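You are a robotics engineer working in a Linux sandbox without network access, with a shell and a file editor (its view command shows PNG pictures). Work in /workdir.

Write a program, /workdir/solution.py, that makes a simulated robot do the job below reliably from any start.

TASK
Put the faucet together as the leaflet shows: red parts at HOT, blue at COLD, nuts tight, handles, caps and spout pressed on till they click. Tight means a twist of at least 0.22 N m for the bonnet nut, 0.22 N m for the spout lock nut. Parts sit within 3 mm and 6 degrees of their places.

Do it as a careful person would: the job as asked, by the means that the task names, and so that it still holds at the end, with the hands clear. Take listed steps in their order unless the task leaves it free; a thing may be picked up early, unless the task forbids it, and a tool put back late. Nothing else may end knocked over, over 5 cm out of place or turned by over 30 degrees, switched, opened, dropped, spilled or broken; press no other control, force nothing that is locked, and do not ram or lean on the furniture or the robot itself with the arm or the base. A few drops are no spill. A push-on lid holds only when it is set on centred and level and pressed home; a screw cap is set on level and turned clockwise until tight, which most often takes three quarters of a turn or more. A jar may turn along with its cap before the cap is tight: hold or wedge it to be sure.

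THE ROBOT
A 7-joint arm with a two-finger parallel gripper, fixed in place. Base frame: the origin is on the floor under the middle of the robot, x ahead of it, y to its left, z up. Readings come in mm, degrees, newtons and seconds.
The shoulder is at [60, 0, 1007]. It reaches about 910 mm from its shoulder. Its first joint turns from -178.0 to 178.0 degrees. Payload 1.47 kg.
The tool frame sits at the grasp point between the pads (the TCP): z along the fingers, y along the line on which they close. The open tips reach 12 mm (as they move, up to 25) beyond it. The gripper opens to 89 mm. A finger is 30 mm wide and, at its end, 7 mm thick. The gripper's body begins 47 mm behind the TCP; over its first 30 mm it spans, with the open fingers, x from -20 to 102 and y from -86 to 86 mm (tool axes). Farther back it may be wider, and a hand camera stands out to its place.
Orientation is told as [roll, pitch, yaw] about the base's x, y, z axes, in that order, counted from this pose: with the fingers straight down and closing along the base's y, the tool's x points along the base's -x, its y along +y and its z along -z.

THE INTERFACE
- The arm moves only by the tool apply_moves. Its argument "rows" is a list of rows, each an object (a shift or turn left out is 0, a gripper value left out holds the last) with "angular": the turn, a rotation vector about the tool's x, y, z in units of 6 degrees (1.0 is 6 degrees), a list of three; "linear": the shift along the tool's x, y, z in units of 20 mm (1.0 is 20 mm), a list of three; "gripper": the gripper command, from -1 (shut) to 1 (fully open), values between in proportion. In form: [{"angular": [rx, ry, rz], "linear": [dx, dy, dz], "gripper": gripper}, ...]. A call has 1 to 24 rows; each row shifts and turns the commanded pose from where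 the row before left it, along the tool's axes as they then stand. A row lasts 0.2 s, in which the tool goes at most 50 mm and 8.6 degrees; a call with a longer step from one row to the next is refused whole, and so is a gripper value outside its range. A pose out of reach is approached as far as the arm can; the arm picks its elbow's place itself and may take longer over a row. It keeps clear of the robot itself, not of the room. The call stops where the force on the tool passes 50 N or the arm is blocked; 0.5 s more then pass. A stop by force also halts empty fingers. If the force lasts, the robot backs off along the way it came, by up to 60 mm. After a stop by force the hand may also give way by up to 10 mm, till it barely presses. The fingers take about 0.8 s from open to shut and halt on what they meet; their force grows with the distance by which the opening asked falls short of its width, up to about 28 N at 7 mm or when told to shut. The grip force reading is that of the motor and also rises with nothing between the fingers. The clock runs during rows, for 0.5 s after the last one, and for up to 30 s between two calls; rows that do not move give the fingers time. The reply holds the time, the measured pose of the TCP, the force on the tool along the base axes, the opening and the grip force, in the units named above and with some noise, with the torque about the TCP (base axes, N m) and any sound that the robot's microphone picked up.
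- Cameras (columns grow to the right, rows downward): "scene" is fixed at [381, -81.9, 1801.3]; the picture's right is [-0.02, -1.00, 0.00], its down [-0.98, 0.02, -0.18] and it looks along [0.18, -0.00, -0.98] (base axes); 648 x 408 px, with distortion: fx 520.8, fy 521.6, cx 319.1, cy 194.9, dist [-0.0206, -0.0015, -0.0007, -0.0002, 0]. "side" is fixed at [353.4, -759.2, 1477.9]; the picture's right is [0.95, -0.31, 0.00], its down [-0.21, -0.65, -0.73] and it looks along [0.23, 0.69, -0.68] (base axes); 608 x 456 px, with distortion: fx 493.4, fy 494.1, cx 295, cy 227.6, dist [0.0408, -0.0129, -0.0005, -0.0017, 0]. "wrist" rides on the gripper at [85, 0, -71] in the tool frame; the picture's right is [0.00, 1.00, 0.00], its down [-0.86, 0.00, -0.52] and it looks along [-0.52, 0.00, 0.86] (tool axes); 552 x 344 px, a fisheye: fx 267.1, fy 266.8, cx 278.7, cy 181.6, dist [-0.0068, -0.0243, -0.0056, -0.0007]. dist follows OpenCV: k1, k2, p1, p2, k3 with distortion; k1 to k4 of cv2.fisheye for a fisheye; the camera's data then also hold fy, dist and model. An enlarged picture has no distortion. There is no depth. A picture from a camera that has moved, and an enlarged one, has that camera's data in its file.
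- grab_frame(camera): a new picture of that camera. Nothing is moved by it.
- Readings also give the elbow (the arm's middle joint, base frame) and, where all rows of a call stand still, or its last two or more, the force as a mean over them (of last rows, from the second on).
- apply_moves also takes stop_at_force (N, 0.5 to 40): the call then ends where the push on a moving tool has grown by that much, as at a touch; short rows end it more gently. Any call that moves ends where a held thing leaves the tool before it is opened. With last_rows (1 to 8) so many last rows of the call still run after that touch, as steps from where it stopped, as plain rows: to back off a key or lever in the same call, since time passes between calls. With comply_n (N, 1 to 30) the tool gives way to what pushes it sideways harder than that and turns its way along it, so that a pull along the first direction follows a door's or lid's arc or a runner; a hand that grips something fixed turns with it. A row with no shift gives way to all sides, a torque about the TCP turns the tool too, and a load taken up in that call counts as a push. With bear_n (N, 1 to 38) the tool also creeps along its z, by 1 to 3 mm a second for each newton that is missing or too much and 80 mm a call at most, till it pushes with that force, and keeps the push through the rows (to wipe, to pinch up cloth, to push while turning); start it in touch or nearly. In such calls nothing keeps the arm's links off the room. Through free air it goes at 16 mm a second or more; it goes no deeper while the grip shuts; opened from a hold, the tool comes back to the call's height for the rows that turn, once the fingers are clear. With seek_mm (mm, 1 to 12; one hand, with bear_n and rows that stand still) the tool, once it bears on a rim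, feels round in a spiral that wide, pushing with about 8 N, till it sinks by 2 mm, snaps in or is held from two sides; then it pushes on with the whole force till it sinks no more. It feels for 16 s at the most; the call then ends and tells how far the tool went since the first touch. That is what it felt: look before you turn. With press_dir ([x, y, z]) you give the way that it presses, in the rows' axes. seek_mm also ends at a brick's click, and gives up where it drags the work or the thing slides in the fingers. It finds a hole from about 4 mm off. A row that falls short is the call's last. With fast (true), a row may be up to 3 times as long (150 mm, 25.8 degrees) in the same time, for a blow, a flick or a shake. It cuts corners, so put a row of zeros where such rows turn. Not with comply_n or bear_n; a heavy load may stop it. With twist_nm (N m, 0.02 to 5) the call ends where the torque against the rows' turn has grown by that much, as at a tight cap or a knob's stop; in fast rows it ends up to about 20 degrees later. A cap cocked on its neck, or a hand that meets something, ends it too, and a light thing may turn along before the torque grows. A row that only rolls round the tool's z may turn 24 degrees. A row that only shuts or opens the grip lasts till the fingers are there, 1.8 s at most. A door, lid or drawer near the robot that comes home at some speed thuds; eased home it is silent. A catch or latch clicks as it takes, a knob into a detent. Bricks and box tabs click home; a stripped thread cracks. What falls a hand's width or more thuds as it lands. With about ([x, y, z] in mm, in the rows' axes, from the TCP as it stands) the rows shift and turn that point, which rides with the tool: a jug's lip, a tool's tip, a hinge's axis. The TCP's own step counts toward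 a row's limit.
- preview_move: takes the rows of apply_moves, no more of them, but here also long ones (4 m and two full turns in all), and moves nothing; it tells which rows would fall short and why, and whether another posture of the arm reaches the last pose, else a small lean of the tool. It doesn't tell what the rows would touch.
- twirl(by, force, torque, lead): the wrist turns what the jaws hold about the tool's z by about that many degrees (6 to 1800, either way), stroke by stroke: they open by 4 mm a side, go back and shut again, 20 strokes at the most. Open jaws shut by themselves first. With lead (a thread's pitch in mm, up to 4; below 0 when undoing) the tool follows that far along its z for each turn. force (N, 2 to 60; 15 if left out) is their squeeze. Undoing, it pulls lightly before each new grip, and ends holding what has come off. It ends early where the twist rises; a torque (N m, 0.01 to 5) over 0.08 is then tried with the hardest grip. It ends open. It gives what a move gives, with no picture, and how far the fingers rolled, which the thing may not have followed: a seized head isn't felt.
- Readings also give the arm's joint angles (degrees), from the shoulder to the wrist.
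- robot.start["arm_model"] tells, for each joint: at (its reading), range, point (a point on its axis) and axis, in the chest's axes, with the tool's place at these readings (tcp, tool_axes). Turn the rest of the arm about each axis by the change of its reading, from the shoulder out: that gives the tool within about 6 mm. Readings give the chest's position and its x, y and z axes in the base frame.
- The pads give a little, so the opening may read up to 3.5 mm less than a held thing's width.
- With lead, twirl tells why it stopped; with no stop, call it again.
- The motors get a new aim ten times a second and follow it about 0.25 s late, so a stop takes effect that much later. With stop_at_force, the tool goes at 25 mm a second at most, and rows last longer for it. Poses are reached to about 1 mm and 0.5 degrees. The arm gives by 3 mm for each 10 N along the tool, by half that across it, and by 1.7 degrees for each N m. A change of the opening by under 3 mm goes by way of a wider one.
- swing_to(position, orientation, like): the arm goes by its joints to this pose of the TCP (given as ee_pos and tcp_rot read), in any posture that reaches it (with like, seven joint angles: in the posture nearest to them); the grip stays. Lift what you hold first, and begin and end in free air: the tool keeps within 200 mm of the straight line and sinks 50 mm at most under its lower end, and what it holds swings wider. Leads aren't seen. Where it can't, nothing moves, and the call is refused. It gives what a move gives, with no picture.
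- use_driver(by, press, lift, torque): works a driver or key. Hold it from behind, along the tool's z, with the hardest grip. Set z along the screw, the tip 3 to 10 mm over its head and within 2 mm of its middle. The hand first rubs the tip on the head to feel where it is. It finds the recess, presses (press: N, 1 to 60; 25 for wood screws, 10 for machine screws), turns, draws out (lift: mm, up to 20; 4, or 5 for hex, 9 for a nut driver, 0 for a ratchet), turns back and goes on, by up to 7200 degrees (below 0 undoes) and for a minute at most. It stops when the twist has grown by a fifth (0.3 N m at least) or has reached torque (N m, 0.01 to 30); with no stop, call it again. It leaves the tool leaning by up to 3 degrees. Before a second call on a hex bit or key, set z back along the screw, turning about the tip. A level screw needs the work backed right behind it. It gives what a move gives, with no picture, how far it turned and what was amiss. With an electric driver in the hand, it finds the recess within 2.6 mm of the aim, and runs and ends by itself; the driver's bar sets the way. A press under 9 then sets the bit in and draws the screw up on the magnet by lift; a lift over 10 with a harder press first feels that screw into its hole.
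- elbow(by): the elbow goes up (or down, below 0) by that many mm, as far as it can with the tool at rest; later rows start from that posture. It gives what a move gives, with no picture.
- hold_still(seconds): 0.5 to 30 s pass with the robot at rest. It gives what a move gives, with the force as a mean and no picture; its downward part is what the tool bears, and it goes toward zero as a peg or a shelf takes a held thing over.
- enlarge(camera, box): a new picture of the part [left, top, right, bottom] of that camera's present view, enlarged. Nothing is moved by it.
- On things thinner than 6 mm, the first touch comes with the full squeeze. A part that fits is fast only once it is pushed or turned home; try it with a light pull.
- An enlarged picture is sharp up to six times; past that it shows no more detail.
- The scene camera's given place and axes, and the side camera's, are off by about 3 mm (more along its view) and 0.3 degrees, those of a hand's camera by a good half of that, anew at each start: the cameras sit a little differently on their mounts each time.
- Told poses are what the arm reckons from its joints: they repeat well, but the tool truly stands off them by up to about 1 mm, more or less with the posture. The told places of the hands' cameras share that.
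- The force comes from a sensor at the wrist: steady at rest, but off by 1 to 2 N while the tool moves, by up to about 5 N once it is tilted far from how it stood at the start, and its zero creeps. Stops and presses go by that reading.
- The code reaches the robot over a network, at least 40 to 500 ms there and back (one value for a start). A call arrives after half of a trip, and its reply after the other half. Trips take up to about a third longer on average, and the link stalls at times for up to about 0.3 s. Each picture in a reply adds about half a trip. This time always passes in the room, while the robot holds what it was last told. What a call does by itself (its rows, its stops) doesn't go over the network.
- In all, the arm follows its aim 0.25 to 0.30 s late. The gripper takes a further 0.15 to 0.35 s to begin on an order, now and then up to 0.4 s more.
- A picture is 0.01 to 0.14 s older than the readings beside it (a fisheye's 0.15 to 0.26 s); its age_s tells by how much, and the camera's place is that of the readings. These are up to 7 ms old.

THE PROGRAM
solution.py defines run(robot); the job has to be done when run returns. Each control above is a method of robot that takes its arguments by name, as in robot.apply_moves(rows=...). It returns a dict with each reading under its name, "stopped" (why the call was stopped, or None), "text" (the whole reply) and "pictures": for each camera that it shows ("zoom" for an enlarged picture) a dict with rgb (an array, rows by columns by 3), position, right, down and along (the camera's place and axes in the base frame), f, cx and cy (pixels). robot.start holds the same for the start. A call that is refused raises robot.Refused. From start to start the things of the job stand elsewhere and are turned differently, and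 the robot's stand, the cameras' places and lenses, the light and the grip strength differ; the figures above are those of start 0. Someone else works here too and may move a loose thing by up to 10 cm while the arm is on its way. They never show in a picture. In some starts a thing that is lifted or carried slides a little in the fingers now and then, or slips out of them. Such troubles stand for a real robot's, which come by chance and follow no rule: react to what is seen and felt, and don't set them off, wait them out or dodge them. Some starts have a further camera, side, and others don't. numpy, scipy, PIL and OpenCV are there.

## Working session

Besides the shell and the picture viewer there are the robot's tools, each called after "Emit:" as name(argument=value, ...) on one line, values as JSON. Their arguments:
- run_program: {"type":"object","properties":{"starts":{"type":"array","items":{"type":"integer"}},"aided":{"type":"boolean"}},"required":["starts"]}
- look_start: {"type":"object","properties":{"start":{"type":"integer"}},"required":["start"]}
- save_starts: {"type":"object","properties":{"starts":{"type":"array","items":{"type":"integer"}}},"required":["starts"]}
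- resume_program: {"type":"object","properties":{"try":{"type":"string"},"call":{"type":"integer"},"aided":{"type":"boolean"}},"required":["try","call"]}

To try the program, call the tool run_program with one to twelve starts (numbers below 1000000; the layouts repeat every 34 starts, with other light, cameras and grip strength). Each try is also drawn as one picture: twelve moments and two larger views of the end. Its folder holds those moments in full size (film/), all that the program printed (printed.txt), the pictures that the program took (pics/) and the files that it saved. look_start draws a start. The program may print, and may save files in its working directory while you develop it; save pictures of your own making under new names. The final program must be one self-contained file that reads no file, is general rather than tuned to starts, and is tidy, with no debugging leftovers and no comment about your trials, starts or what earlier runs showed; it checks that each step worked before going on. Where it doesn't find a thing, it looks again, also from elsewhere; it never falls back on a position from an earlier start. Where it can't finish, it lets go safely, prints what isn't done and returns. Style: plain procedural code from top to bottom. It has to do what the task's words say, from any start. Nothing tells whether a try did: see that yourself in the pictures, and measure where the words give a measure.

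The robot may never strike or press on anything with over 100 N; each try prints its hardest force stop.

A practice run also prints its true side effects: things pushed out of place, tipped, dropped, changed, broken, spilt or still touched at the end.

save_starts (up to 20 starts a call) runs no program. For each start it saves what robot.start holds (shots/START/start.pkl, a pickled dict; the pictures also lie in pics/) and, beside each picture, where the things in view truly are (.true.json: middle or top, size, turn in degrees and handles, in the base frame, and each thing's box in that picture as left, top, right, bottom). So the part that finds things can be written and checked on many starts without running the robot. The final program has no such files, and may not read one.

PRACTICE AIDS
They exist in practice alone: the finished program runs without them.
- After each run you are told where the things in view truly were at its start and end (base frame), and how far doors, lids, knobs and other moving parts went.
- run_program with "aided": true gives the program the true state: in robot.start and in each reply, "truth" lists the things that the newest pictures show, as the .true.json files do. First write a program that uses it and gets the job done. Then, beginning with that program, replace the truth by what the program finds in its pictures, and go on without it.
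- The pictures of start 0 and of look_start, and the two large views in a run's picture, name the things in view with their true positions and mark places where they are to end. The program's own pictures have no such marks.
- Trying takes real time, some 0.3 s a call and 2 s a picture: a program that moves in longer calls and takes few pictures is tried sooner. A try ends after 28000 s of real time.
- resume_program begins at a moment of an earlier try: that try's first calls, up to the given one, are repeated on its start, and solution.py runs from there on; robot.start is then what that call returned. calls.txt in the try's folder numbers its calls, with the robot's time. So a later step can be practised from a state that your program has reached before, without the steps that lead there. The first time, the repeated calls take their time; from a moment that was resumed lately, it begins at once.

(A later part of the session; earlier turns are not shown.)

```bash
cd /workdir; cat src/c_see.py src/d_parts.py
```

```text
# ---------------------------------------------------------------- cameras

def view_of(picture, on_hand):
    """A picture with its camera in the deck's frame."""
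    eye = S.frame.T @ (picture["position"] - S.origin)
    axes = np.array([picture["right"], picture["down"], picture["along"]]) @ S.frame
    rgb = cv2.GaussianBlur(picture["rgb"].astype(np.float32), (0, 0), 0.8) * np.float32(S.balance if on_hand else 1)
    view = SimpleNamespace(
        rgb=rgb, eye=eye, axes=axes, hand=S.axes,
        focus=np.array([picture["f"], picture.get("fy", picture["f"])]), centre=np.array([picture["cx"], picture["cy"]]),
        model=picture.get("model"), dist=picture.get("dist"))
    return remounted(view, S.mount) if on_hand else view


def remounted(view, error):
    """A view of the hand's camera, shifted and turned by an error told in the tool's frame."""
    turn = Rotation.from_rotvec(view.hand @ error[3:6], degrees=True).as_matrix()
    return SimpleNamespace(**{**vars(view), "eye": view.eye + view.hand @ error[:3], "axes": view.axes @ turn.T})


def project(view, points):
    local = (points - view.eye) @ view.axes.T
    flat = local[..., :2] / np.maximum(local[..., 2:], 1e-3)
    radius = np.linalg.norm(flat, axis=-1, keepdims=True) + 1e-9
    if view.model == "fisheye":
        angle = np.arctan(radius)
        flat = flat / radius * angle * np.polyval([*view.dist[::-1], 1], angle ** 2)
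    elif view.model:
        flat = flat * np.polyval([view.dist[1], view.dist[0], 1], np.minimum(radius, 1.2) ** 2)
    return flat * view.focus + view.centre


def sample(image, pixels):
    """The image's values at these pixels, zero outside of it."""
    pixels = np.clip(pixels, -9, 9999).astype(np.float32)
    grid = pixels.reshape(-1, pixels.shape[-2], 2)
    return cv2.remap(image, grid, None, cv2.INTER_LINEAR).reshape(*pixels.shape[:-1], -1)


def in_picture(view, pixels):
    return ((pixels > 2) & (pixels < np.array(view.rgb.shape[1::-1]) - 3)).all(axis=-1)


def grab(camera):
    return view_of(S.robot.grab_frame(camera=camera)["pictures"][camera], camera == "wrist")


def zoom(points):
    """An enlarged picture of the hand's camera that shows these points."""
    pixels = project(S.lens, (np.asarray(points) - S.tcp) @ S.axes)
    low, high = pixels.min(axis=0), pixels.max(axis=0)
    size = np.array(S.lens.rgb.shape[1::-1])
    middle, half = np.clip((low + high) / 2, 30, size - 30), np.maximum((high - low) / 2 + 4, 30)
    box = np.r_[np.maximum(middle - half, 0), np.minimum(middle + half, size)]
    reply = S.robot.enlarge(camera="wrist", box=[int(side) for side in box])
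    return view_of(reply["pictures"]["zoom"], True)


def around(place, radius):
    """Points on the outline of a ball, as the hand's camera sees it."""
    return place + radius * np.vstack([S.axes @ S.lens.axes[:2].T @ [a, b] for a, b in ((1, 0), (-1, 0), (0, 1), (0, -1))])


def rays_to(eye, points):
    """Points on the first stretch of the way from each of these points to the camera."""
    return points[:, None] + np.linspace(5, 140, 46)[:, None] * unit(eye - points)[:, None]


def in_sight(eye, points, things, gap=1.5):
    """Which points are not hidden by these solids."""
    return distances(rays_to(eye, points).reshape(-1, 3), things).reshape(len(points), -1).min(axis=1) > gap


def past_fingers(eye, points):
    """Which points are not hidden by the fingers."""
    x, y, z = np.moveaxis((rays_to(eye, points) - S.tcp) @ S.axes, -1, 0)
    aside = np.abs(y) - S.opening / 2
    return ~((np.abs(x) < 17) & (aside > -0.7) & (aside < 18) & (z < tip_reach(S.opening) + 2)).any(axis=1)


def look_at(place, distance, turn=0.0, slant=0.0, screens=None):
    """Brings the hand's camera to look at a place past any screens, `slant` off the vertical from the side `turn` if it can."""
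    things, balls = solids(), hand_balls(WIDE_OPEN)
    wanted = about("z", outward(place) + turn) @ about("y", slant) @ -UP
    options = []
    for side, lean in product(range(-120, 121, 20), range(-12, 63, 6)):
        axes = hand_axes(outward(place) + side, lean)
        sight = axes @ about("y", -18) @ UP
        pose = make_pose(place - distance * sight - axes @ S.lens.eye, outward(place) + side, lean)
        hidden = screens is not None and not in_sight(place - distance * sight, place[None], screens)[0]
        options.append((np.linalg.norm(sight - wanted) + abs(side - turn) / 600 + 2 * hidden, pose))
    for _, pose in sorted(options, key=lambda option: option[0]):
        if reachable(pose) and room(pose, balls, things) > 20 and plan_route(S.pose, pose, WIDE_OPEN):
            travel(pose, WIDE_OPEN)
            return
    raise Trouble("no place to look from")


# ---------------------------------------------------------------- fitting outlines to edges

def circle(centre, radius, start=0, end=360, count=36):
    """Points of a level circle, each with its tangent."""
    angles = np.radians(start + (end - start) * (np.arange(count) + 0.5) / count)
    spokes = np.c_[np.cos(angles), np.sin(angles), 0 * angles]
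    return np.c_[centre + radius * spokes, np.cross(UP, spokes)]


def line(start, end, count=10):
    points = np.linspace(start, end, count + 2)[1:-1]
    return np.c_[points, np.tile(unit(np.subtract(end, start)), (count, 1))]


def placed(outline, origin, axes):
    return np.c_[outline[:, :3] @ axes.T + origin, outline[:, 3:] @ axes.T]


def find_edges(view, outline, reach):
    """The strongest edges within `reach` of an outline: pixels, and normals in mm a pixel (zero if none)."""
    pixels = project(view, outline[:, :3])
    along = unit(project(view, outline[:, :3] + 0.1 * outline[:, 3:]) - pixels)
    normals = along[:, ::-1] * [1, -1]
    scale = view.focus[0] / np.mean((outline[:, :3] - view.eye) @ view.axes[2])
    half = int(np.clip(2 * reach * scale, 4, 120))
    offsets = np.arange(-half, half + 1) / 2
    probes = pixels[:, None] + offsets[:, None] * normals[:, None]
    colours = np.sqrt(sample(view.rgb, probes) * 255 + 200)
    slope = np.linalg.norm(colours[:, 2:] - colours[:, :-2], axis=2)
    best = (slope * (1 - 0.5 * np.abs(offsets[1:-1]) / offsets[-1])).argmax(axis=1)
    inner = np.clip(best, 1, slope.shape[1] - 2)
    before, peak, after = (slope[np.arange(len(best)), inner + step] for step in (-1, 0, 1))
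    offset = offsets[inner + 1] + 0.25 * np.clip((before - after) / np.minimum(before - 2 * peak + after, -1e-6), -2, 2)
    good = in_picture(view, probes).all(axis=1) & (peak > 2.5) & (best == inner)
    return pixels + offset[:, None] * normals, normals / scale * good[:, None]


def fit(model, start, reaches, spread):
    """Fits a model, which gives (view, outline) pairs for its values, to the pictures' edges.

    `spread` tells how far each value may be expected to be from its start. Gives the values
    and the share of the outlines' points that lie on an edge.
    """
    start = values = np.array(start, float)
    for reach in reaches:
        edges = [find_edges(view, outline, reach) for view, outline in model(values)]

        def misses(values):
            return np.concatenate([((project(view, outline[:, :3]) - pixels) * normals).sum(axis=1)
                                   for (view, outline), (pixels, normals) in zip(model(values), edges)])

        def costs(values):
            soft = reach / 5
            miss = misses(values) / soft
            return np.r_[np.sign(miss) * np.sqrt(np.log1p(miss ** 2)), 2 * (values - start) / spread]

        values = least_squares(costs, values, max_nfev=8).x
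    pixel = np.concatenate([np.linalg.norm(normals, axis=1) for _, normals in edges])
    return values, np.mean((np.abs(misses(values)) < 0.3 + 0.9 * pixel) & (pixel > 0))


def edge_field(view, place, blur):
    """The way the edges run at each pixel, as a doubled angle that weighs 1 on clear edges."""
    scale = view.focus[0] / ((place - view.eye) @ view.axes[2])
    colours = cv2.GaussianBlur(np.sqrt(view.rgb * 255 + 200), (0, 0), max(0.5 * blur * scale, 0.3))
    dy, dx = (slope * scale * blur for slope in np.gradient(colours, axis=(0, 1)))
    strength = (dx * dx + dy * dy).sum(axis=2) + 30
    field = np.dstack([(dy * dy - dx * dx).sum(axis=2), -2 * (dx * dy).sum(axis=2)]) / strength[..., None]
    return cv2.GaussianBlur(field.astype(np.float32), (0, 0), max(0.5 * blur * scale, 0.3))


def match(view, field, outline, shifts):
    """How well an outline lies on the edges for each of these shifts of it."""
    pixels = project(view, outline[:, :3])
    x, y = unit(project(view, outline[:, :3] + 0.1 * outline[:, 3:]) - pixels).T
    found = sample(field, project(view, shifts.reshape(-1, 1, 3) + outline[:, :3]))
    return (found * np.c_[x * x - y * y, 2 * x * y]).sum(axis=2).mean(axis=1).reshape(shifts.shape[:-1])


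# ---------------------------------------------------------------- the deck

def shades(colours):
    """How red, blue and white colours are."""
    red, green, blue = np.moveaxis(colours, -1, 0)
    total = red + green + blue + 30
    return (red - 1.5 * green) / total, (blue - red) / total, colours.min(axis=-1) / (colours.max(axis=-1) + 40)


def level_grid(xs, ys, height):
    x, y = np.meshgrid(xs, ys, indexing="ij")
    return np.stack([x, y, np.full(x.shape, height)], axis=-1)


def deck_top():
    """Points on the plain white of the deck."""
    return level_grid(np.linspace(-22, 46, 5), [-134, -60, -45, 45, 60, 134], DECK).reshape(-1, 3)


def spot_deck(view, middle, span):
    """The deck's place and turn from a red and a blue label on a white top, or None."""
    grid = level_grid(middle[0] + np.arange(-span, span, 2.0), middle[1] + np.arange(-span, span, 2.0), DECK)
    red, blue, _ = shades(sample(view.rgb, project(view, grid)))
    labels = []
    for mask in (red > 0.1, blue > 0.04):
        count, blobs, stats, _ = cv2.connectedComponentsWithStats(mask.astype(np.uint8))
        labels.append([grid[blobs == k].mean(axis=0) for k in range(1, count) if 20 < stats[k, 4] < 400])
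    beside = level_grid(np.linspace(-30, 40, 5), [-175, -160, 160, 175], DECK).reshape(-1, 3)
    best, best_score = None, 0.12
    for hot, cold in product(*labels):
        misfit = abs(np.linalg.norm(hot - cold) - 203)
        if misfit < 14:
            turn = bearing(hot - cold) - 90
            origin = (hot + cold) / 2 + about("z", turn) @ [35, 0, -DECK]
            on, off = (shades(sample(view.rgb, project(view, origin + points @ about("z", turn).T)))[2]
                       for points in (deck_top(), beside))
            score = np.percentile(on, 20) - np.median(off) - misfit / 200
            if score > best_score:
                best, best_score = (origin, turn), score
    return best


def deck_outline():
    corners = [(-39.8, -15), (-30, -15), (-30, 15), (-39.8, 15)]
    lines = [line([-41.8, -80, DECK], [-41.8, 80, DECK], 24), line([54.2, -140, DECK], [54.2, 140, DECK], 30),
             circle([*ROD_HOLE, DECK], 3.65, count=12), circle([*MIDDLE, 858], 6.55, count=16)]
    for _, y in (HOT, COLD):
        lines += [line([a[0], y + a[1], DECK], [b[0], y + b[1], DECK], 6) for a, b in zip(corners, corners[1:] + corners)]
        lines += [line([-42, 141.9 * np.sign(y), DECK], [54, 141.9 * np.sign(y), DECK], 14), circle([0, y, 822], 10.4, count=20)]
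    return np.vstack(lines)


def search_deck():
    """Looks for the deck with the fixed cameras, and then with the hand's from several sides."""
    fixed = [camera for camera in ("scene", "side") if camera in S.robot.start["pictures"]]
    for direction in (None, 0, 50, -50, 100, -100):
        if direction is not None:
            swing(make_pose(S.shoulder + about("z", direction) @ [330, 0, 130], direction, 40))
        for camera in fixed + ["wrist"]:
            found = spot_deck(grab(camera), S.shoulder + [200, 0, 0], 800)
            if found:
                return found
    raise Trouble("the deck was not found")


def measure_deck():
    """Finds the deck, makes it the frame, and learns how the hand's camera sits."""
    move_frame(*search_deck())
    centre = np.array([0, 0, DECK])
    swing(make_pose(np.array([-150, 0, 1080.0]), outward(centre), 10))
    outline, views = deck_outline(), []
    for turn, slant, distance in ((0, 0, 330), (-80, 20, 270), (80, 20, 270)):
        look_at(centre + [-25, 0, 0], distance, turn, slant)
        if not views:
            found = spot_deck(grab("wrist"), centre, 220)
            if not found:
                raise Trouble("the deck was not found again from near by")
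            move_frame(*found)
        views.append(zoom(np.vstack([outline[:, :3] + shift for shift in ([9, 9, 0], [-9, -9, 0])])))

    def model(values):
        deck = placed(outline, np.r_[values[6:8], 0], about("z", values[8]))
        return [(remounted(view, values), deck) for view in views]

    field, shifts = edge_field(views[0], centre, 1.5), level_grid(*[np.arange(-14, 15, 1.5)] * 2, 0)
    scores = {turn: match(views[0], field, placed(outline, 0, about("z", turn)), shifts) for turn in np.arange(-7, 7.1, 0.7)}
    turn = max(scores, key=lambda turn: scores[turn].max())
    start = np.r_[np.zeros(6), shifts.reshape(-1, 3)[scores[turn].argmax(), :2], turn]
    values, share = fit(model, start, (5, 3, 2, 1), np.array([2, 2, 2, 0.3, 0.3, 0.3, 9, 9, 3]))
    if share < 0.5:
        raise Trouble("the deck could not be measured")
    white = np.median(sample(views[0].rgb, project(views[0], deck_top())), axis=0)
    S.mount, S.balance = values[:6], white.mean() / white
    move_frame(values[6:8], values[8])


def begin(robot):
    S.robot, S.origin, S.frame, S.mount, S.balance = robot, np.zeros(3), np.eye(3), np.zeros(6), np.ones(3)
    S.loose, S.fitted, S.stands, S.rack_holes, S.way_out, S.backdrop = [], [], [], np.zeros((0, 3)), [], []
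    S.held, S.next_lean, S.clicked, S.off_centre, S.homes = None, None, False, [0.0], {}
    note(robot.hold_still(seconds=0.5))
    S.lens = grab("wrist")
    S.lens.eye, S.lens.axes = (S.lens.eye - S.tcp) @ S.axes, S.lens.axes @ S.axes


# ---------------------------------------------------------------- the parts

def spout_curve(angles):
    """Points on the middle line of the spout's bend, from its foot; 0 is over the socket."""
    angles = np.radians(angles)
    return np.c_[45 * np.cos(angles) - 45, 0 * angles, 80 + 45 * np.sin(angles)]


def kind(drums, lines, rims, walls=(), limbs=(), period=None, *, grip, shade, rests, holds):
    """A kind of part; heights count from its foot.

    drums: (radius, bottom, top) of the cylinders that it is made of, and limbs: its tubes, as
    rows of balls. lines: (radius, height) of its bores and bands. rims: (radius, height, arc)
    of the circles that show best when it stands, the arc being 1 for the side near the camera,
    -1 for the far side and 0 for all round. walls: the cylinders whose sides show then.
    period: the turn after which it looks the same, if it is not round.
    grip: the width that the fingers close on, the lowest and highest that their tips may end,
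    and the middle of the grip over the tips. rests: the (tilt, roll) in which it can lie if it
    has fallen over. holds: the (width, height, distance from its axis) at which it is held then.
    """
    core = np.vstack([[0, 0, 0], [0, 0, drums[-1][2]], *[limb[:, :3] for limb in limbs]])
    radius = 28.5 if period == 90 else max(drums)[0]
    return SimpleNamespace(
        drums=drums, lines=lines, rims=rims, walls=walls, limbs=limbs, period=period, shade=shade, holds=holds,
        rests=[(0, 0), *rests], width=grip[0], low=grip[1], high=grip[2], rise=grip[3], radius=radius, length=core[:, 2].max(),
        middle=(core.min(axis=0) + core.max(axis=0)) / 2, size=np.hypot(np.hypot(*np.ptp(core, axis=0)[::2]) / 2, radius))


ARMS = [np.c_[np.outer([14, 16.5, 19, 21.5, 24], about("z", turn)[:, 0]) + 17.5 * UP, [3.3, 3.5, 4.0, 4.9, 5.4]]
        for turn in (0, 90, 180, 270)]
BEND = [np.c_[np.vstack([np.outer([68, 74], UP), spout_curve(np.linspace(0, 172, 31))]), [10] * 33]]
KINDS = {
    "ring": kind([(27, 0, 8)], [(14.85, 0), (14.85, 8)], [(14.85, 8, 0), (26.7, 7.8, -1), (26.75, 0.2, 1)],
                 grip=(54, 1, 4.6, 3), shade="dark", rests=[(90, 0)], holds=[(54, 4, 0)]),
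    "cartridge": kind([(9, 0, 32), (4, 32, 62)], [(9, 6), (9, 24)],
                      [(8.7, 31.8, 0), (2.8, 62, 0), (8.75, 24, 1), (8.75, 6, 1)], [(4, 36, 60)],
                      grip=(8, 36, 48, 11), shade="own", rests=[(90, 0)], holds=[(18, 22, 0), (18, 27, 0)]),
    "bonnet nut": kind([(17.6, 0, 22)], [(15.2, 0), (5, 22)], [(5, 21.8, 0), (17.6, 20.6, 0)],
                       grip=(35, 5, 13, 7), shade="gold", rests=[(90, 0), (180, 0)], holds=[(35, 11, 0), (35, 15, 0)]),
    "lock nut": kind([(17.6, 0, 12)], [(14.55, 0), (14.55, 12)], [(14.55, 12, 0), (17.6, 12, -1)],
                     grip=(35, 2, 7.5, 4), shade="pale", rests=[(90, 0)], holds=[(35, 7, 0)]),
    "bell": kind([(26, 0, 4), (22.25, 4, 35)], [(20, 0), (5.3, 35)], [(5.3, 35, 0), (22, 34.3, 0)],
                 grip=(44.5, 14, 24, 9), shade="pale", rests=[(97, 0), (180, 0)], holds=[(44.5, 23, 0), (44.5, 28, 0), (52, 2, 0)]),
    "collar": kind([(26, 0, 4), (22.25, 4, 22)], [(20, 0), (9.3, 22)], [(9.3, 22, 0), (22, 21.4, 0)],
                   grip=(44.5, 8, 14, 6), shade="pale", rests=[(102, 0), (180, 0)], holds=[(44.5, 18, 0), (52, 2, 0)]),
    "handle": kind([(11, 0, 26)], [(4.5, 0), (5.15, 26)], [(5.15, 26, 0), (10.5, 26, 0)], [], ARMS, 90,
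                   grip=(43.2, 5, 8.5, 11), shade="pale", rests=[(55, 45), (180, 45)], holds=[(44, 17.5, 16.5), (44, 17.5, -16.5)]),
    "cap": kind([(4.5, 0, 6), (8.8, 6, 14)], [], [(8.65, 12.85, -1), (8.75, 6, 1)],
                grip=(17.6, 6.8, 9.3, 3), shade="own", rests=[(54, 0), (90, 0), (180, 0)], holds=[(17.6, 10, 0), (17.6, 7.5, 0)]),
    "rod": kind([(3, 0, 110), (7.5, 110, 122)], [], [(7.1, 121.6, -1), (2.9, 1.2, 1), (7.35, 110.2, 1)],
                [(3, 3, 50), (3, 56, 100)], grip=(15, 103, 114, 8), shade="pale", rests=[(87.6, 0)], holds=[(15, 116, 0)]),
    "spout": kind([(14, 0, 61)], [(9, 0)], [(14, 0.2, 1), (14, 59.5, 1), (11, 64, 1)], [(14, 2, 58)], BEND, 360,
                  grip=(21, 0, 0, 0), shade="pale", rests=[(92, 90), (92, -90)], holds=[(28, 46, 0)]),
}

# The rims and walls of what the parts are put on; heights count from the deck.
MATES = {
    "valve": ([(10.4, 24, 0), (13.6, 23.8, -1)], []),
    "post": ([(6.55, 60, 0)], [(8.5, 36, 56)]),
    "stem": ([(2.8, 62, 0)], [(4, 46, 60)]),
    "hub": ([(5.15, 74, 0), (10.5, 74, 0)], []),
    "hole": ([(3.65, 0, 0)], []),
}

# (shade, radius, height) of circles on each kind of part; "own" is red or blue.
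LOOKS = {
    "ring": [("dark", 24, 8), ("dark", 18, 8), ("lit", 3, 0)],
    "cartridge": [("own", 6.6, 32), ("metal", 1.2, 62)],
    "bonnet nut": [("gold", 11, 22), ("dark", 2.2, 22)],
    "lock nut": [("pale", 16.2, 12), ("not pale", 4, 0)],
    "bell": [("pale", 9, 35), ("pale", 16, 35), ("dark", 2.2, 35)],
    "collar": [("pale", 12.5, 22), ("not pale", 6, 22)],
    "handle": [("pale", 7.8, 26)],
    "cap": [("own", 6, 14), ("own", 1.5, 14)],
}


def make_part(name, foot, turn=0.0, colour=None):
    """An upright part. It is sure till it is missed at its place; ground is the level that it rests on."""
    return SimpleNamespace(kind=name, colour=colour, foot=np.array(foot, float), axes=about("z", turn),
                           ground=foot[2], sure=True, fallen=False, score=0.6)


def moved(part, origin, axes):
    """The part as it is told in a frame in which its present frame has this origin and these axes."""
    return SimpleNamespace(**{**vars(part), "foot": origin + axes @ part.foot, "axes": axes @ part.axes})


def middle_of(part):
    return part.foot + part.axes @ KINDS[part.kind].middle


def limbs_of(part):
    balls = np.vstack([np.zeros((0, 4)), *[limb[::2] for limb in KINDS[part.kind].limbs]])
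    return np.c_[part.foot + balls[:, :3] @ part.axes.T, balls[:, 3]]


def balls_of(part):
    """A part as balls [x, y, z, radius]."""
    points = np.vstack([circle([0, 0, height], radius - 3, count=int(radius / 3) ** 2 // 6 + 4)[:, :3]
                        for radius, bottom, top in KINDS[part.kind].drums
                        for height in np.linspace(bottom + 3, top - 3, int((top - bottom) / 14) + 2)])
    return np.vstack([np.c_[part.foot + points @ part.axes.T, [3] * len(points)], limbs_of(part)])


def top_of(part):
    """The point over a part's middle that is as high as the part."""
    return np.r_[middle_of(part)[:2], (balls_of(part) @ [0, 0, 1, 1]).max()]


def underside(part):
    """The height of a part's lowest point."""
    x, y, z = part.axes[:, 2]
    rims = [part.foot[2] + height * z - radius * np.hypot(x, y) for radius, *ends in KINDS[part.kind].drums for height in ends]
    return min([*rims, *(limbs_of(part) @ [0, 0, 1, -1])])


def resting(name, colour, place, tilt, roll, turn):
    """A part that rests with its middle over a place on the ground, its top tilted the way of `turn`."""
    part = moved(make_part(name, np.zeros(3), roll, colour), 0, about("z", turn) @ about("y", tilt))
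    part.foot, part.ground, part.fallen = place - [*middle_of(part)[:2], underside(part)], place[2], tilt > 0
    return part


def tube(points, radius, eye):
    """The two sides of a tube along these points as seen from `eye`, but for where it is seen end on."""
    across = np.cross(unit(np.gradient(points, axis=0)), unit(points - eye))
    sides = [points + sign * unit(across) * np.reshape(radius, (-1, 1)) for sign in (1, -1)]
    shown = np.linalg.norm(across, axis=1) > np.minimum(radius / 25, 0.35)
    return np.vstack([np.c_[side, unit(np.gradient(side, axis=0))][shown] for side in sides])


def socket_outline(spout, eye):
    """The front of the spout's socket as the camera sees it from over the bend."""
    eye = (eye - spout.foot) @ spout.axes
    turn = np.degrees(np.arccos(14 / max(eye[0], 14)))
    lines = [circle([0, 0, 54], 14, sign * turn, sign * 100, int((100 - turn) / 5)) for sign in (1, -1)]
    if turn > 10:
        lines.append(circle([0, 0, 0.3], 14, -turn, turn, int(turn / 3)))
        lines += [line(side, side + 54 * UP, int(turn / 8)) for side in circle([0, 0, 0], 14, -2 * turn, 2 * turn, 2)[:, :3]]
    if eye[0] > 10:
        lines.append(circle([0, 0, 66], 11, -50, 50, 12))
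    return placed(np.vstack(lines), spout.foot, spout.axes)


def full_outline(part, eye):
    """All the edges that a part shows to a camera at `eye`, whichever way it is turned."""
    spec, eye = KINDS[part.kind], (eye - part.foot) @ part.axes
    circles = spec.lines + [(radius, height) for radius, *ends in spec.drums for height in ends
                            if not any(height in other[1:] and other[0] > radius for other in spec.drums)]
    lines = [circle([0, 0, height], radius - 0.15, count=int(1.6 * radius) + 8) for radius, height in circles]
    lines += [tube(np.linspace([0, 0, bottom + 1], [0, 0, top - 1], int((top - bottom) / 4) + 2), radius, eye)
              for radius, bottom, top in spec.drums]
    outline = np.vstack(lines + [tube(limb[:, :3], limb[:, 3], eye) for limb in spec.limbs])
    x, y, z = np.moveaxis(outline[:, None, :3] + np.geomspace(1, 50, 14)[:, None] * unit(eye - outline[:, None, :3]), -1, 0)
    hidden = [(np.hypot(x, y) < radius - 0.5) & (z > bottom + 0.3) & (z < top - 0.3) for radius, bottom, top in spec.drums]
    return placed(outline[~np.any(hidden, axis=(0, 2))], part.foot, part.axes)


def outline_of(part, eye=None):
    """The best edges that a part shows to a camera at `eye`; without one, the rims that show from any side."""
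    if part.fallen:
        return full_outline(part, eye)
    rims, walls = MATES.get(part.kind) or (KINDS[part.kind].rims, KINDS[part.kind].walls)
    if eye is None:
        lines = [circle([0, 0, height], radius, count=24) for radius, height, arc in rims if arc <= 0]
        return placed(np.vstack(lines), part.foot, part.axes)
    eye, lines = (eye - part.foot) @ part.axes, []
    for radius, height, arc in rims:
        middle, half = bearing(eye) + 180 * (arc < 0), 80 if arc else 180
        lines.append(circle([0, 0, height], radius, middle - half, middle + half, 20 if arc else 36))
    lines += [tube(np.linspace([0, 0, low], [0, 0, top], 8), radius, eye) for radius, low, top in walls]
    if part.kind in KINDS:
        lines += [tube(limb[:, :3], limb[:, 3], eye) for limb in KINDS[part.kind].limbs]
    return placed(np.vstack(lines), part.foot, part.axes)
```

```bash
cd /workdir; cat src/da_find.py src/db_steps.py
```

```text
# ---------------------------------------------------------------- finding the parts

def shade_masks(view):
    red, green, blue = np.moveaxis(view.rgb, -1, 0)
    total = red + green + blue + 30
    light = view.rgb.mean(axis=2) / np.percentile(view.rgb.mean(axis=2), 80)
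    pale = (np.ptp(view.rgb, axis=2) < 0.1 * total) & (light > 0.25)
    masks = {"dark": light < 0.4, "lit": light > 0.35, "pale": pale, "not pale": ~pale,
             "gold": green - blue > 0.165 * total, "metal": pale | (green - blue > 0.12 * total),
             "red": (red - 1.5 * green > 0.18 * total) & (green - blue < 0.13 * total), "blue": blue - red > 0.1 * total}
    return {shade: mask.astype(np.float32) for shade, mask in masks.items()}


def nudged(part, shift, turn, pivot):
    """The part turned by a rotation vector about a pivot, and shifted."""
    rotation = Rotation.from_rotvec(turn, degrees=True).as_matrix()
    return moved(part, pivot + shift - rotation @ pivot, rotation)


def refine(part, pairs, spread=None, reaches=(2.5, 1.2), axes=np.eye(3), pivot=None):
    """The part, moved so that its outlines fit their views, and how well they fit.

    `spread` tells how far it may be off along and about the axes; without it, the part rests on a level.
    """
    spread = np.array(spread or (6, 6, 0, 0, 0, 15 if KINDS[part.kind].period or part.fallen else 0))
    freedom = np.eye(6)[spread > 0]
    own = [(view, placed(outline, -part.foot @ part.axes, part.axes.T)) for view, outline in pairs]

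    def fitted(values):
        shift, turn = (values @ freedom).reshape(2, 3) @ axes.T
        return nudged(part, shift, turn, part.foot if pivot is None else pivot)

    def model(values):
        there = fitted(values)
        return [(view, placed(outline, there.foot, there.axes)) for view, outline in own]

    values, share = fit(model, np.zeros(len(freedom)), reaches, freedom @ spread)
    return fitted(values), share


def fit_score(part, view, field):
    return match(view, field, outline_of(part, view.eye), np.zeros((1, 3)))[0]


def spot(view, feet, names):
    """The parts of these kinds that seem to stand at some of these places; each has a score."""
    masks, field = shade_masks(view), edge_field(view, feet.mean(axis=0), 1.2)
    found = []
    for name in names:
        for colour in ("red", "blue") if LOOKS[name][0][0] == "own" else (None,):
            places = feet
            for shade, radius, height in LOOKS[name]:
                if len(places):
                    probes = places[:, None] + circle([0, 0, height], radius, count=8)[:, :3]
                    share = sample(masks[shade.replace("own", str(colour))], project(view, probes)).mean(axis=(1, 2))
                    places = places[share > (0.45 if name == "cartridge" else 0.7)]
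            if not len(places):
                continue
            places, middle = places[:30000], places.mean(axis=0)
            scores = match(view, field, outline_of(make_part(name, middle)), places - middle)
            for _ in range(5):
                if scores.max() < 0.3:
                    break
                foot = places[scores.argmax()]
                scores[np.linalg.norm(places - foot, axis=1) < 15] = 0
                options = [make_part(name, foot, turn, colour) for turn in (range(0, 90, 5) if name == "handle" else [0])]
                part = max(options, key=lambda option: fit_score(option, view, field))
                part, share = refine(part, [(view, outline_of(part, view.eye))])
                part.score = (share + fit_score(part, view, field)) / 2
                found.append(part)
    return found


def best_rests(name, colour, places, rest, looks, count):
    """The poses of a rest that match the edges best, over these places and all turns; looks are (view, field)."""
    spec, middle, options = KINDS[name], places.mean(axis=0), []
    turns = np.arange(0, 360, min(200 / spec.size, 9))
    for turn in turns if rest[0] % 180 else turns[turns < (spec.period or 1)]:
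        part = resting(name, colour, middle, *rest, turn)
        scores = np.mean([match(view, field, full_outline(part, view.eye)[::2], places - middle) for view, field in looks], axis=0)
        options.append((scores.max(), turn, places[scores.argmax()]))
    found = []
    while options and len(found) < count:
        score, turn, place = max(options, key=lambda option: option[0])
        options = [option for option in options if abs(wrap(option[1] - turn)) > 25]
        found.append(resting(name, colour, place, *rest, turn))
        found[-1].score = score
    return found


def novelty(view, places):
    """How unlike both the bare ground and the first look at the table each of these places is, from 0 to 1."""
    first, points = min(S.backdrop, key=lambda other: np.linalg.norm(other.eye - view.eye)), places + 9 * UP
    now, then = (np.log(sample(cv2.GaussianBlur(look.rgb, (0, 0), 1.5), project(look, points[:, None]))[:, 0] + 20) for look in (view, first))
    shown = in_picture(view, project(view, points))
    bare = np.where(places[:, 2:] == DECK, now.max(axis=0) - 0.15, np.median(now[shown], axis=0))
    misses = np.array([now - then - np.median((now - then)[shown], axis=0), now - bare])
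    unlike = np.hypot(4.3 * misses.std(axis=2), 0.8 * misses.mean(axis=2)).min(axis=0)
    weights, known = np.clip((unlike - 0.35) / 0.6, 0, 1) * shown, [solid for part in S.loose + S.fitted for solid in solids_of(part)]
    if known and weights.any():
        weights[weights > 0] *= in_sight(view.eye, points[weights > 0], np.float32(known), 5)
    return weights


def spot_fallen(view, places, name, colour):
    """Guesses at where a part has fallen: the patches, among these places, that show something new."""
    weights, reach, found = novelty(view, places), KINDS[name].size + 8, []
    places, weights = places[weights > 0], weights[weights > 0]
    while weights.sum() > 10 and len(found) < 3:
        seeds = places[weights > weights.max() / 2][::5]
        place = max(seeds, key=lambda seed: weights[np.linalg.norm(places - seed, axis=1) < 0.7 * reach].sum())
        for _ in range(3):
            near = (np.linalg.norm(places - place, axis=1) < reach) & (places[:, 2] == place[2])
            place = np.r_[np.average(places[near, :2], axis=0, weights=weights[near] + 1e-6), place[2]]
        found.append(resting(name, colour, place, *KINDS[name].rests[1], 0))
        found[-1].score = weights[near].sum() / (weights[near].sum() + 20)
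        weights = weights * ~near
    return found


def shade_of(view, name, colour):
    return shade_masks(view)[KINDS[name].shade.replace("own", str(colour))]


def identify(find, wanted):
    """Looks at a find from three sides; gives the one of the wanted parts that it is, as it lies, or None."""
    middle, size, looks = middle_of(find), KINDS[find.kind].size, []
    screens, options = solids([find], over=find.ground + 5), []
    for turn in (-100, 0, 100):
        look_at(middle, 185 + size, turn, 30, screens)
        view = zoom(around(middle, 1.25 * size + 18))
        looks.append((view, edge_field(view, middle, 1.2)))
    places = table_places(middle, 13 + size / 4, 1.2 + size / 80, find.ground)

    def showing(part):
        outlines = [(view, full_outline(part, view.eye)) for view, _ in looks]
        return [(view, outline[in_sight(view.eye, outline[:, :3], screens) | (np.arange(len(outline)) % 8 == 0)])
                for view, outline in outlines]

    for name, colour in [item for item in wanted if item[0] == find.kind or item[0] in LOOKS]:
        for rest in KINDS[name].rests:
            for part in best_rests(name, colour, places, rest, looks, 2):
                for spread, reaches in (((4, 4, 4, 8, 8, 8), (4, 2.5)), ((3, 3, 3, 6, 6, 6), (2.5, 1.2))):
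                    part, share = refine(part, showing(part), spread, reaches, pivot=middle_of(part))
                pairs = showing(part)
                lies_on = np.mean([match(view, field, outline, np.zeros((1, 3))) for (view, outline), (_, field) in zip(pairs, looks)])
                shaded = np.mean([sample(shade_of(view, name, colour), project(view, balls_of(part)[:, :3])).mean() for view, _ in looks])
                height = underside(part) - part.ground
                part.score = (share + lies_on) / 2 * (shaded > 0.08) - max(0, -(height + 2) / 12, (height - 2) / 80)
                options.append(part)
    part = max(options, key=lambda option: option.score)
    part.foot[2] += max(part.ground - underside(part), 0)
    if not part.fallen and underside(part) < part.ground + 2:
        part.foot[2], part.axes = part.ground, about("z", bearing(part.axes[:, 0]))
    return part if part.score > 0.47 else None


def table_places(middle, span, step=2.0, height=TABLE):
    feet = level_grid(*[np.arange(-span, span, step) + at for at in middle[:2]], height).reshape(-1, 3)
    return feet[(feet[:, 0] > -290) & (feet[:, 0] < 250) & (np.abs(feet[:, 1]) < 350)]


def free_places(middle, span):
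    """Places about a middle at which no known thing stands: on the table, on the deck and in the rack."""
    on_deck = level_grid(np.arange(-42, 55, 2.0), np.arange(-142, 143, 2.0), DECK).reshape(-1, 3)
    feet = np.vstack([table_places(middle, span), on_deck])
    feet = np.vstack([feet[distances(feet + 6 * UP, solids()) > 5], S.rack_holes])
    return feet[np.abs(feet - middle)[:, :2].max(axis=1) < span]


def stand_outlines(part, eye):
    """The edges of the lift rod and of its rack, or of the spout and of its peg."""
    if part.kind == "spout":
        lines = tube(spout_curve(np.linspace(20, 160, 24)), 10, (eye - part.foot) @ part.axes), circle([0, 0, 0], 23.9, -125, 125, 40)
    else:
        corners = np.array([(18.5, -22, 18), (-128, -22, 18), (-128, 22, 18), (18.5, 22, 18)])
        rack = [line(a, b) for a, b in zip(corners, corners[1:])] + [circle([x, 0, 18], 9.3, count=20) for x in (-50, -105)]
        lines = circle([0, 0, 122], 6.7, count=30), np.vstack(rack)
    return [placed(outline, part.foot, part.axes) for outline in lines]


def find_stands(sights):
    """Finds the lift rod in its rack and the spout on its peg."""
    found = []
    for name, height in (("rod", 744), ("spout", 748)):
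        options = []
        for middle, view in sights:
            feet, part = table_places(middle, 140, 2.0, height), make_part(name, [*middle[:2], height])
            field = edge_field(view, middle, 1.5)
            scores = np.min([match(view, field, outline, feet - part.foot) for outline in stand_outlines(part, view.eye)], axis=0)
            options.append((scores.max(), feet[scores.argmax()], view))
        score, foot, view = max(options, key=lambda option: option[0])
        if score < 0.54:
            return False
        part = make_part(name, foot)
        found.append(refine(part, [(view, np.vstack(stand_outlines(part, view.eye)))])[0])
    rod, spout = found
    x, y, _ = rod.foot
    S.stands = [block(x - 130, x + 19, y - 22.5, y + 22.5, 763), block(x - 17, x + 18, y - 17, y + 17, 791),
                column(spout.foot, 24, 748), column(spout.foot, 9, 771)]
    S.rack_holes, S.loose = rod.foot + [[-50, 0, 0], [-105, 0, 0]], found
    S.homes = {part.kind: part.foot for part in found}
    return True


def missing():
    """The kind and colour of each part that is neither fitted nor found."""
    wanted = Counter((step.kind, step.colour) for step in STEPS[len(S.fitted):])
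    return sorted(wanted - Counter((part.kind, part.colour) for part in S.loose))


def at_home(part):
    """Whether a part is the lift rod in its rack or the spout on its peg."""
    return np.linalg.norm(part.foot - S.homes.get(part.kind, 0)) < 6


def still_there(part, sights):
    """Whether a part that was found before is seen as it was."""
    for middle, view in sights:
        if np.linalg.norm(part.foot - middle) < 230 and in_picture(view, project(view, part.foot)):
            seen, share = refine(part, [(view, outline_of(part, view.eye))])
            if share > 0.65 and np.linalg.norm(seen.foot - part.foot) < 3.5:
                return True
    return False


def take_in(finds, trusted, passed_over):
    """Adds the best finds to the loose parts: as they are if they are trusted, else as a close look shows them."""
    def apart(find, other):
        return np.linalg.norm((middle_of(find) - middle_of(other))[:2]) > KINDS[find.kind].radius + KINDS[other.kind].radius - 9

    for find in sorted(finds, key=lambda find: -find.score):
        others = passed_over + [part for part in S.loose if part.kind in LOOKS]
        if find.score > (0.4 if find.fallen else 0.55) and (find.kind, find.colour) in missing() \
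                and len(passed_over) < 8 and all(apart(find, other) for other in others):
            part = find if trusted else identify(find, missing())
            (S.loose if part else passed_over).append(part or find)


def survey():
    """Looks the table over from above till all the parts are found, also from other sides and as fallen over."""
    rounds = (((60, 250), (-150, 215), (-150, 0), (-150, -215), (50, -250)),
              ((170, -280), (-60, -270), (-220, -110), (-40, 0), (-220, 110), (-60, 270), (170, 280)))
    before, sights = S.loose, []
    for middles in rounds:
        for x, y in middles:
            middle = np.array([x, y, TABLE + 20])
            look_at(middle, 350)
            sights.append((middle, zoom(around(middle, 150))))
        S.backdrop = S.backdrop or [view for _, view in sights]
        if not (S.stands or find_stands(sights)):
            continue
        if before and middles is rounds[0]:
            S.loose = [part for part in before if part.sure and (at_home(part) or still_there(part, sights))]
        names, passed_over = sorted({name for name, _ in missing() if name in LOOKS}), []
        take_in([find for middle, view in sights for find in spot(view, free_places(middle, 190), names)], not before, passed_over)
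        if before or middles is rounds[1]:
            finds = [find for item in missing() for middle, view in sights for find in spot_fallen(view, free_places(middle, 190), *item)]
            take_in(finds + before + [make_part(name, foot) for name, foot in S.homes.items()], False, passed_over)
        if not missing():
            return
        sights = []
    if not S.stands:
        raise Trouble("the lift rod or the spout was not found")
# ---------------------------------------------------------------- the leaflet

def step(name, place, mate, entry, seat, colour=None, tight=None, clicks=False):
    """A part's way onto its mate; heights are those of its foot.

    entry: where it first meets its mate. seat: where it comes to rest. tight: where a nut
    ends when it is screwed home.
    """
    return SimpleNamespace(kind=name, colour=colour, place=place, mate=mate, entry=entry, seat=seat, tight=tight,
                           top=DECK + MATES[mate][0][0][1] if mate else entry, end=tight or seat, clicks=clicks,
                           title=" ".join(filter(None, (colour, name, PLACE_NAMES.get(place)))))


PLACE_NAMES = {HOT: "at HOT", COLD: "at COLD", MIDDLE: "on the middle post", ROD_HOLE: "in its hole"}
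STEPS = [
    step("ring", HOT, "valve", 822, DECK),
    step("ring", MIDDLE, "post", 822, DECK),
    step("ring", COLD, "valve", 822, DECK),
    step("cartridge", HOT, "valve", 822, DECK, "red"),
    step("cartridge", COLD, "valve", 822, DECK, "blue"),
    step("bonnet nut", HOT, "stem", 842, 816.8, tight=812),
    step("bonnet nut", COLD, "stem", 842, 816.8, tight=812),
    step("lock nut", MIDDLE, "post", 822, 815, tight=806),
    step("bell", HOT, "stem", 835, 806),
    step("bell", COLD, "stem", 835, 806),
    step("collar", MIDDLE, "post", 840, 806),
    step("handle", HOT, "stem", 860, 846, clicks=True),
    step("handle", COLD, "stem", 860, 846, clicks=True),
    step("cap", HOT, "hub", 872, 867, "red", clicks=True),
    step("cap", COLD, "hub", 872, 867, "blue", clicks=True),
    step("rod", ROD_HOLE, "hole", DECK, 752),
    step("spout", MIDDLE, "post", 858, 828, clicks=True),
]
```

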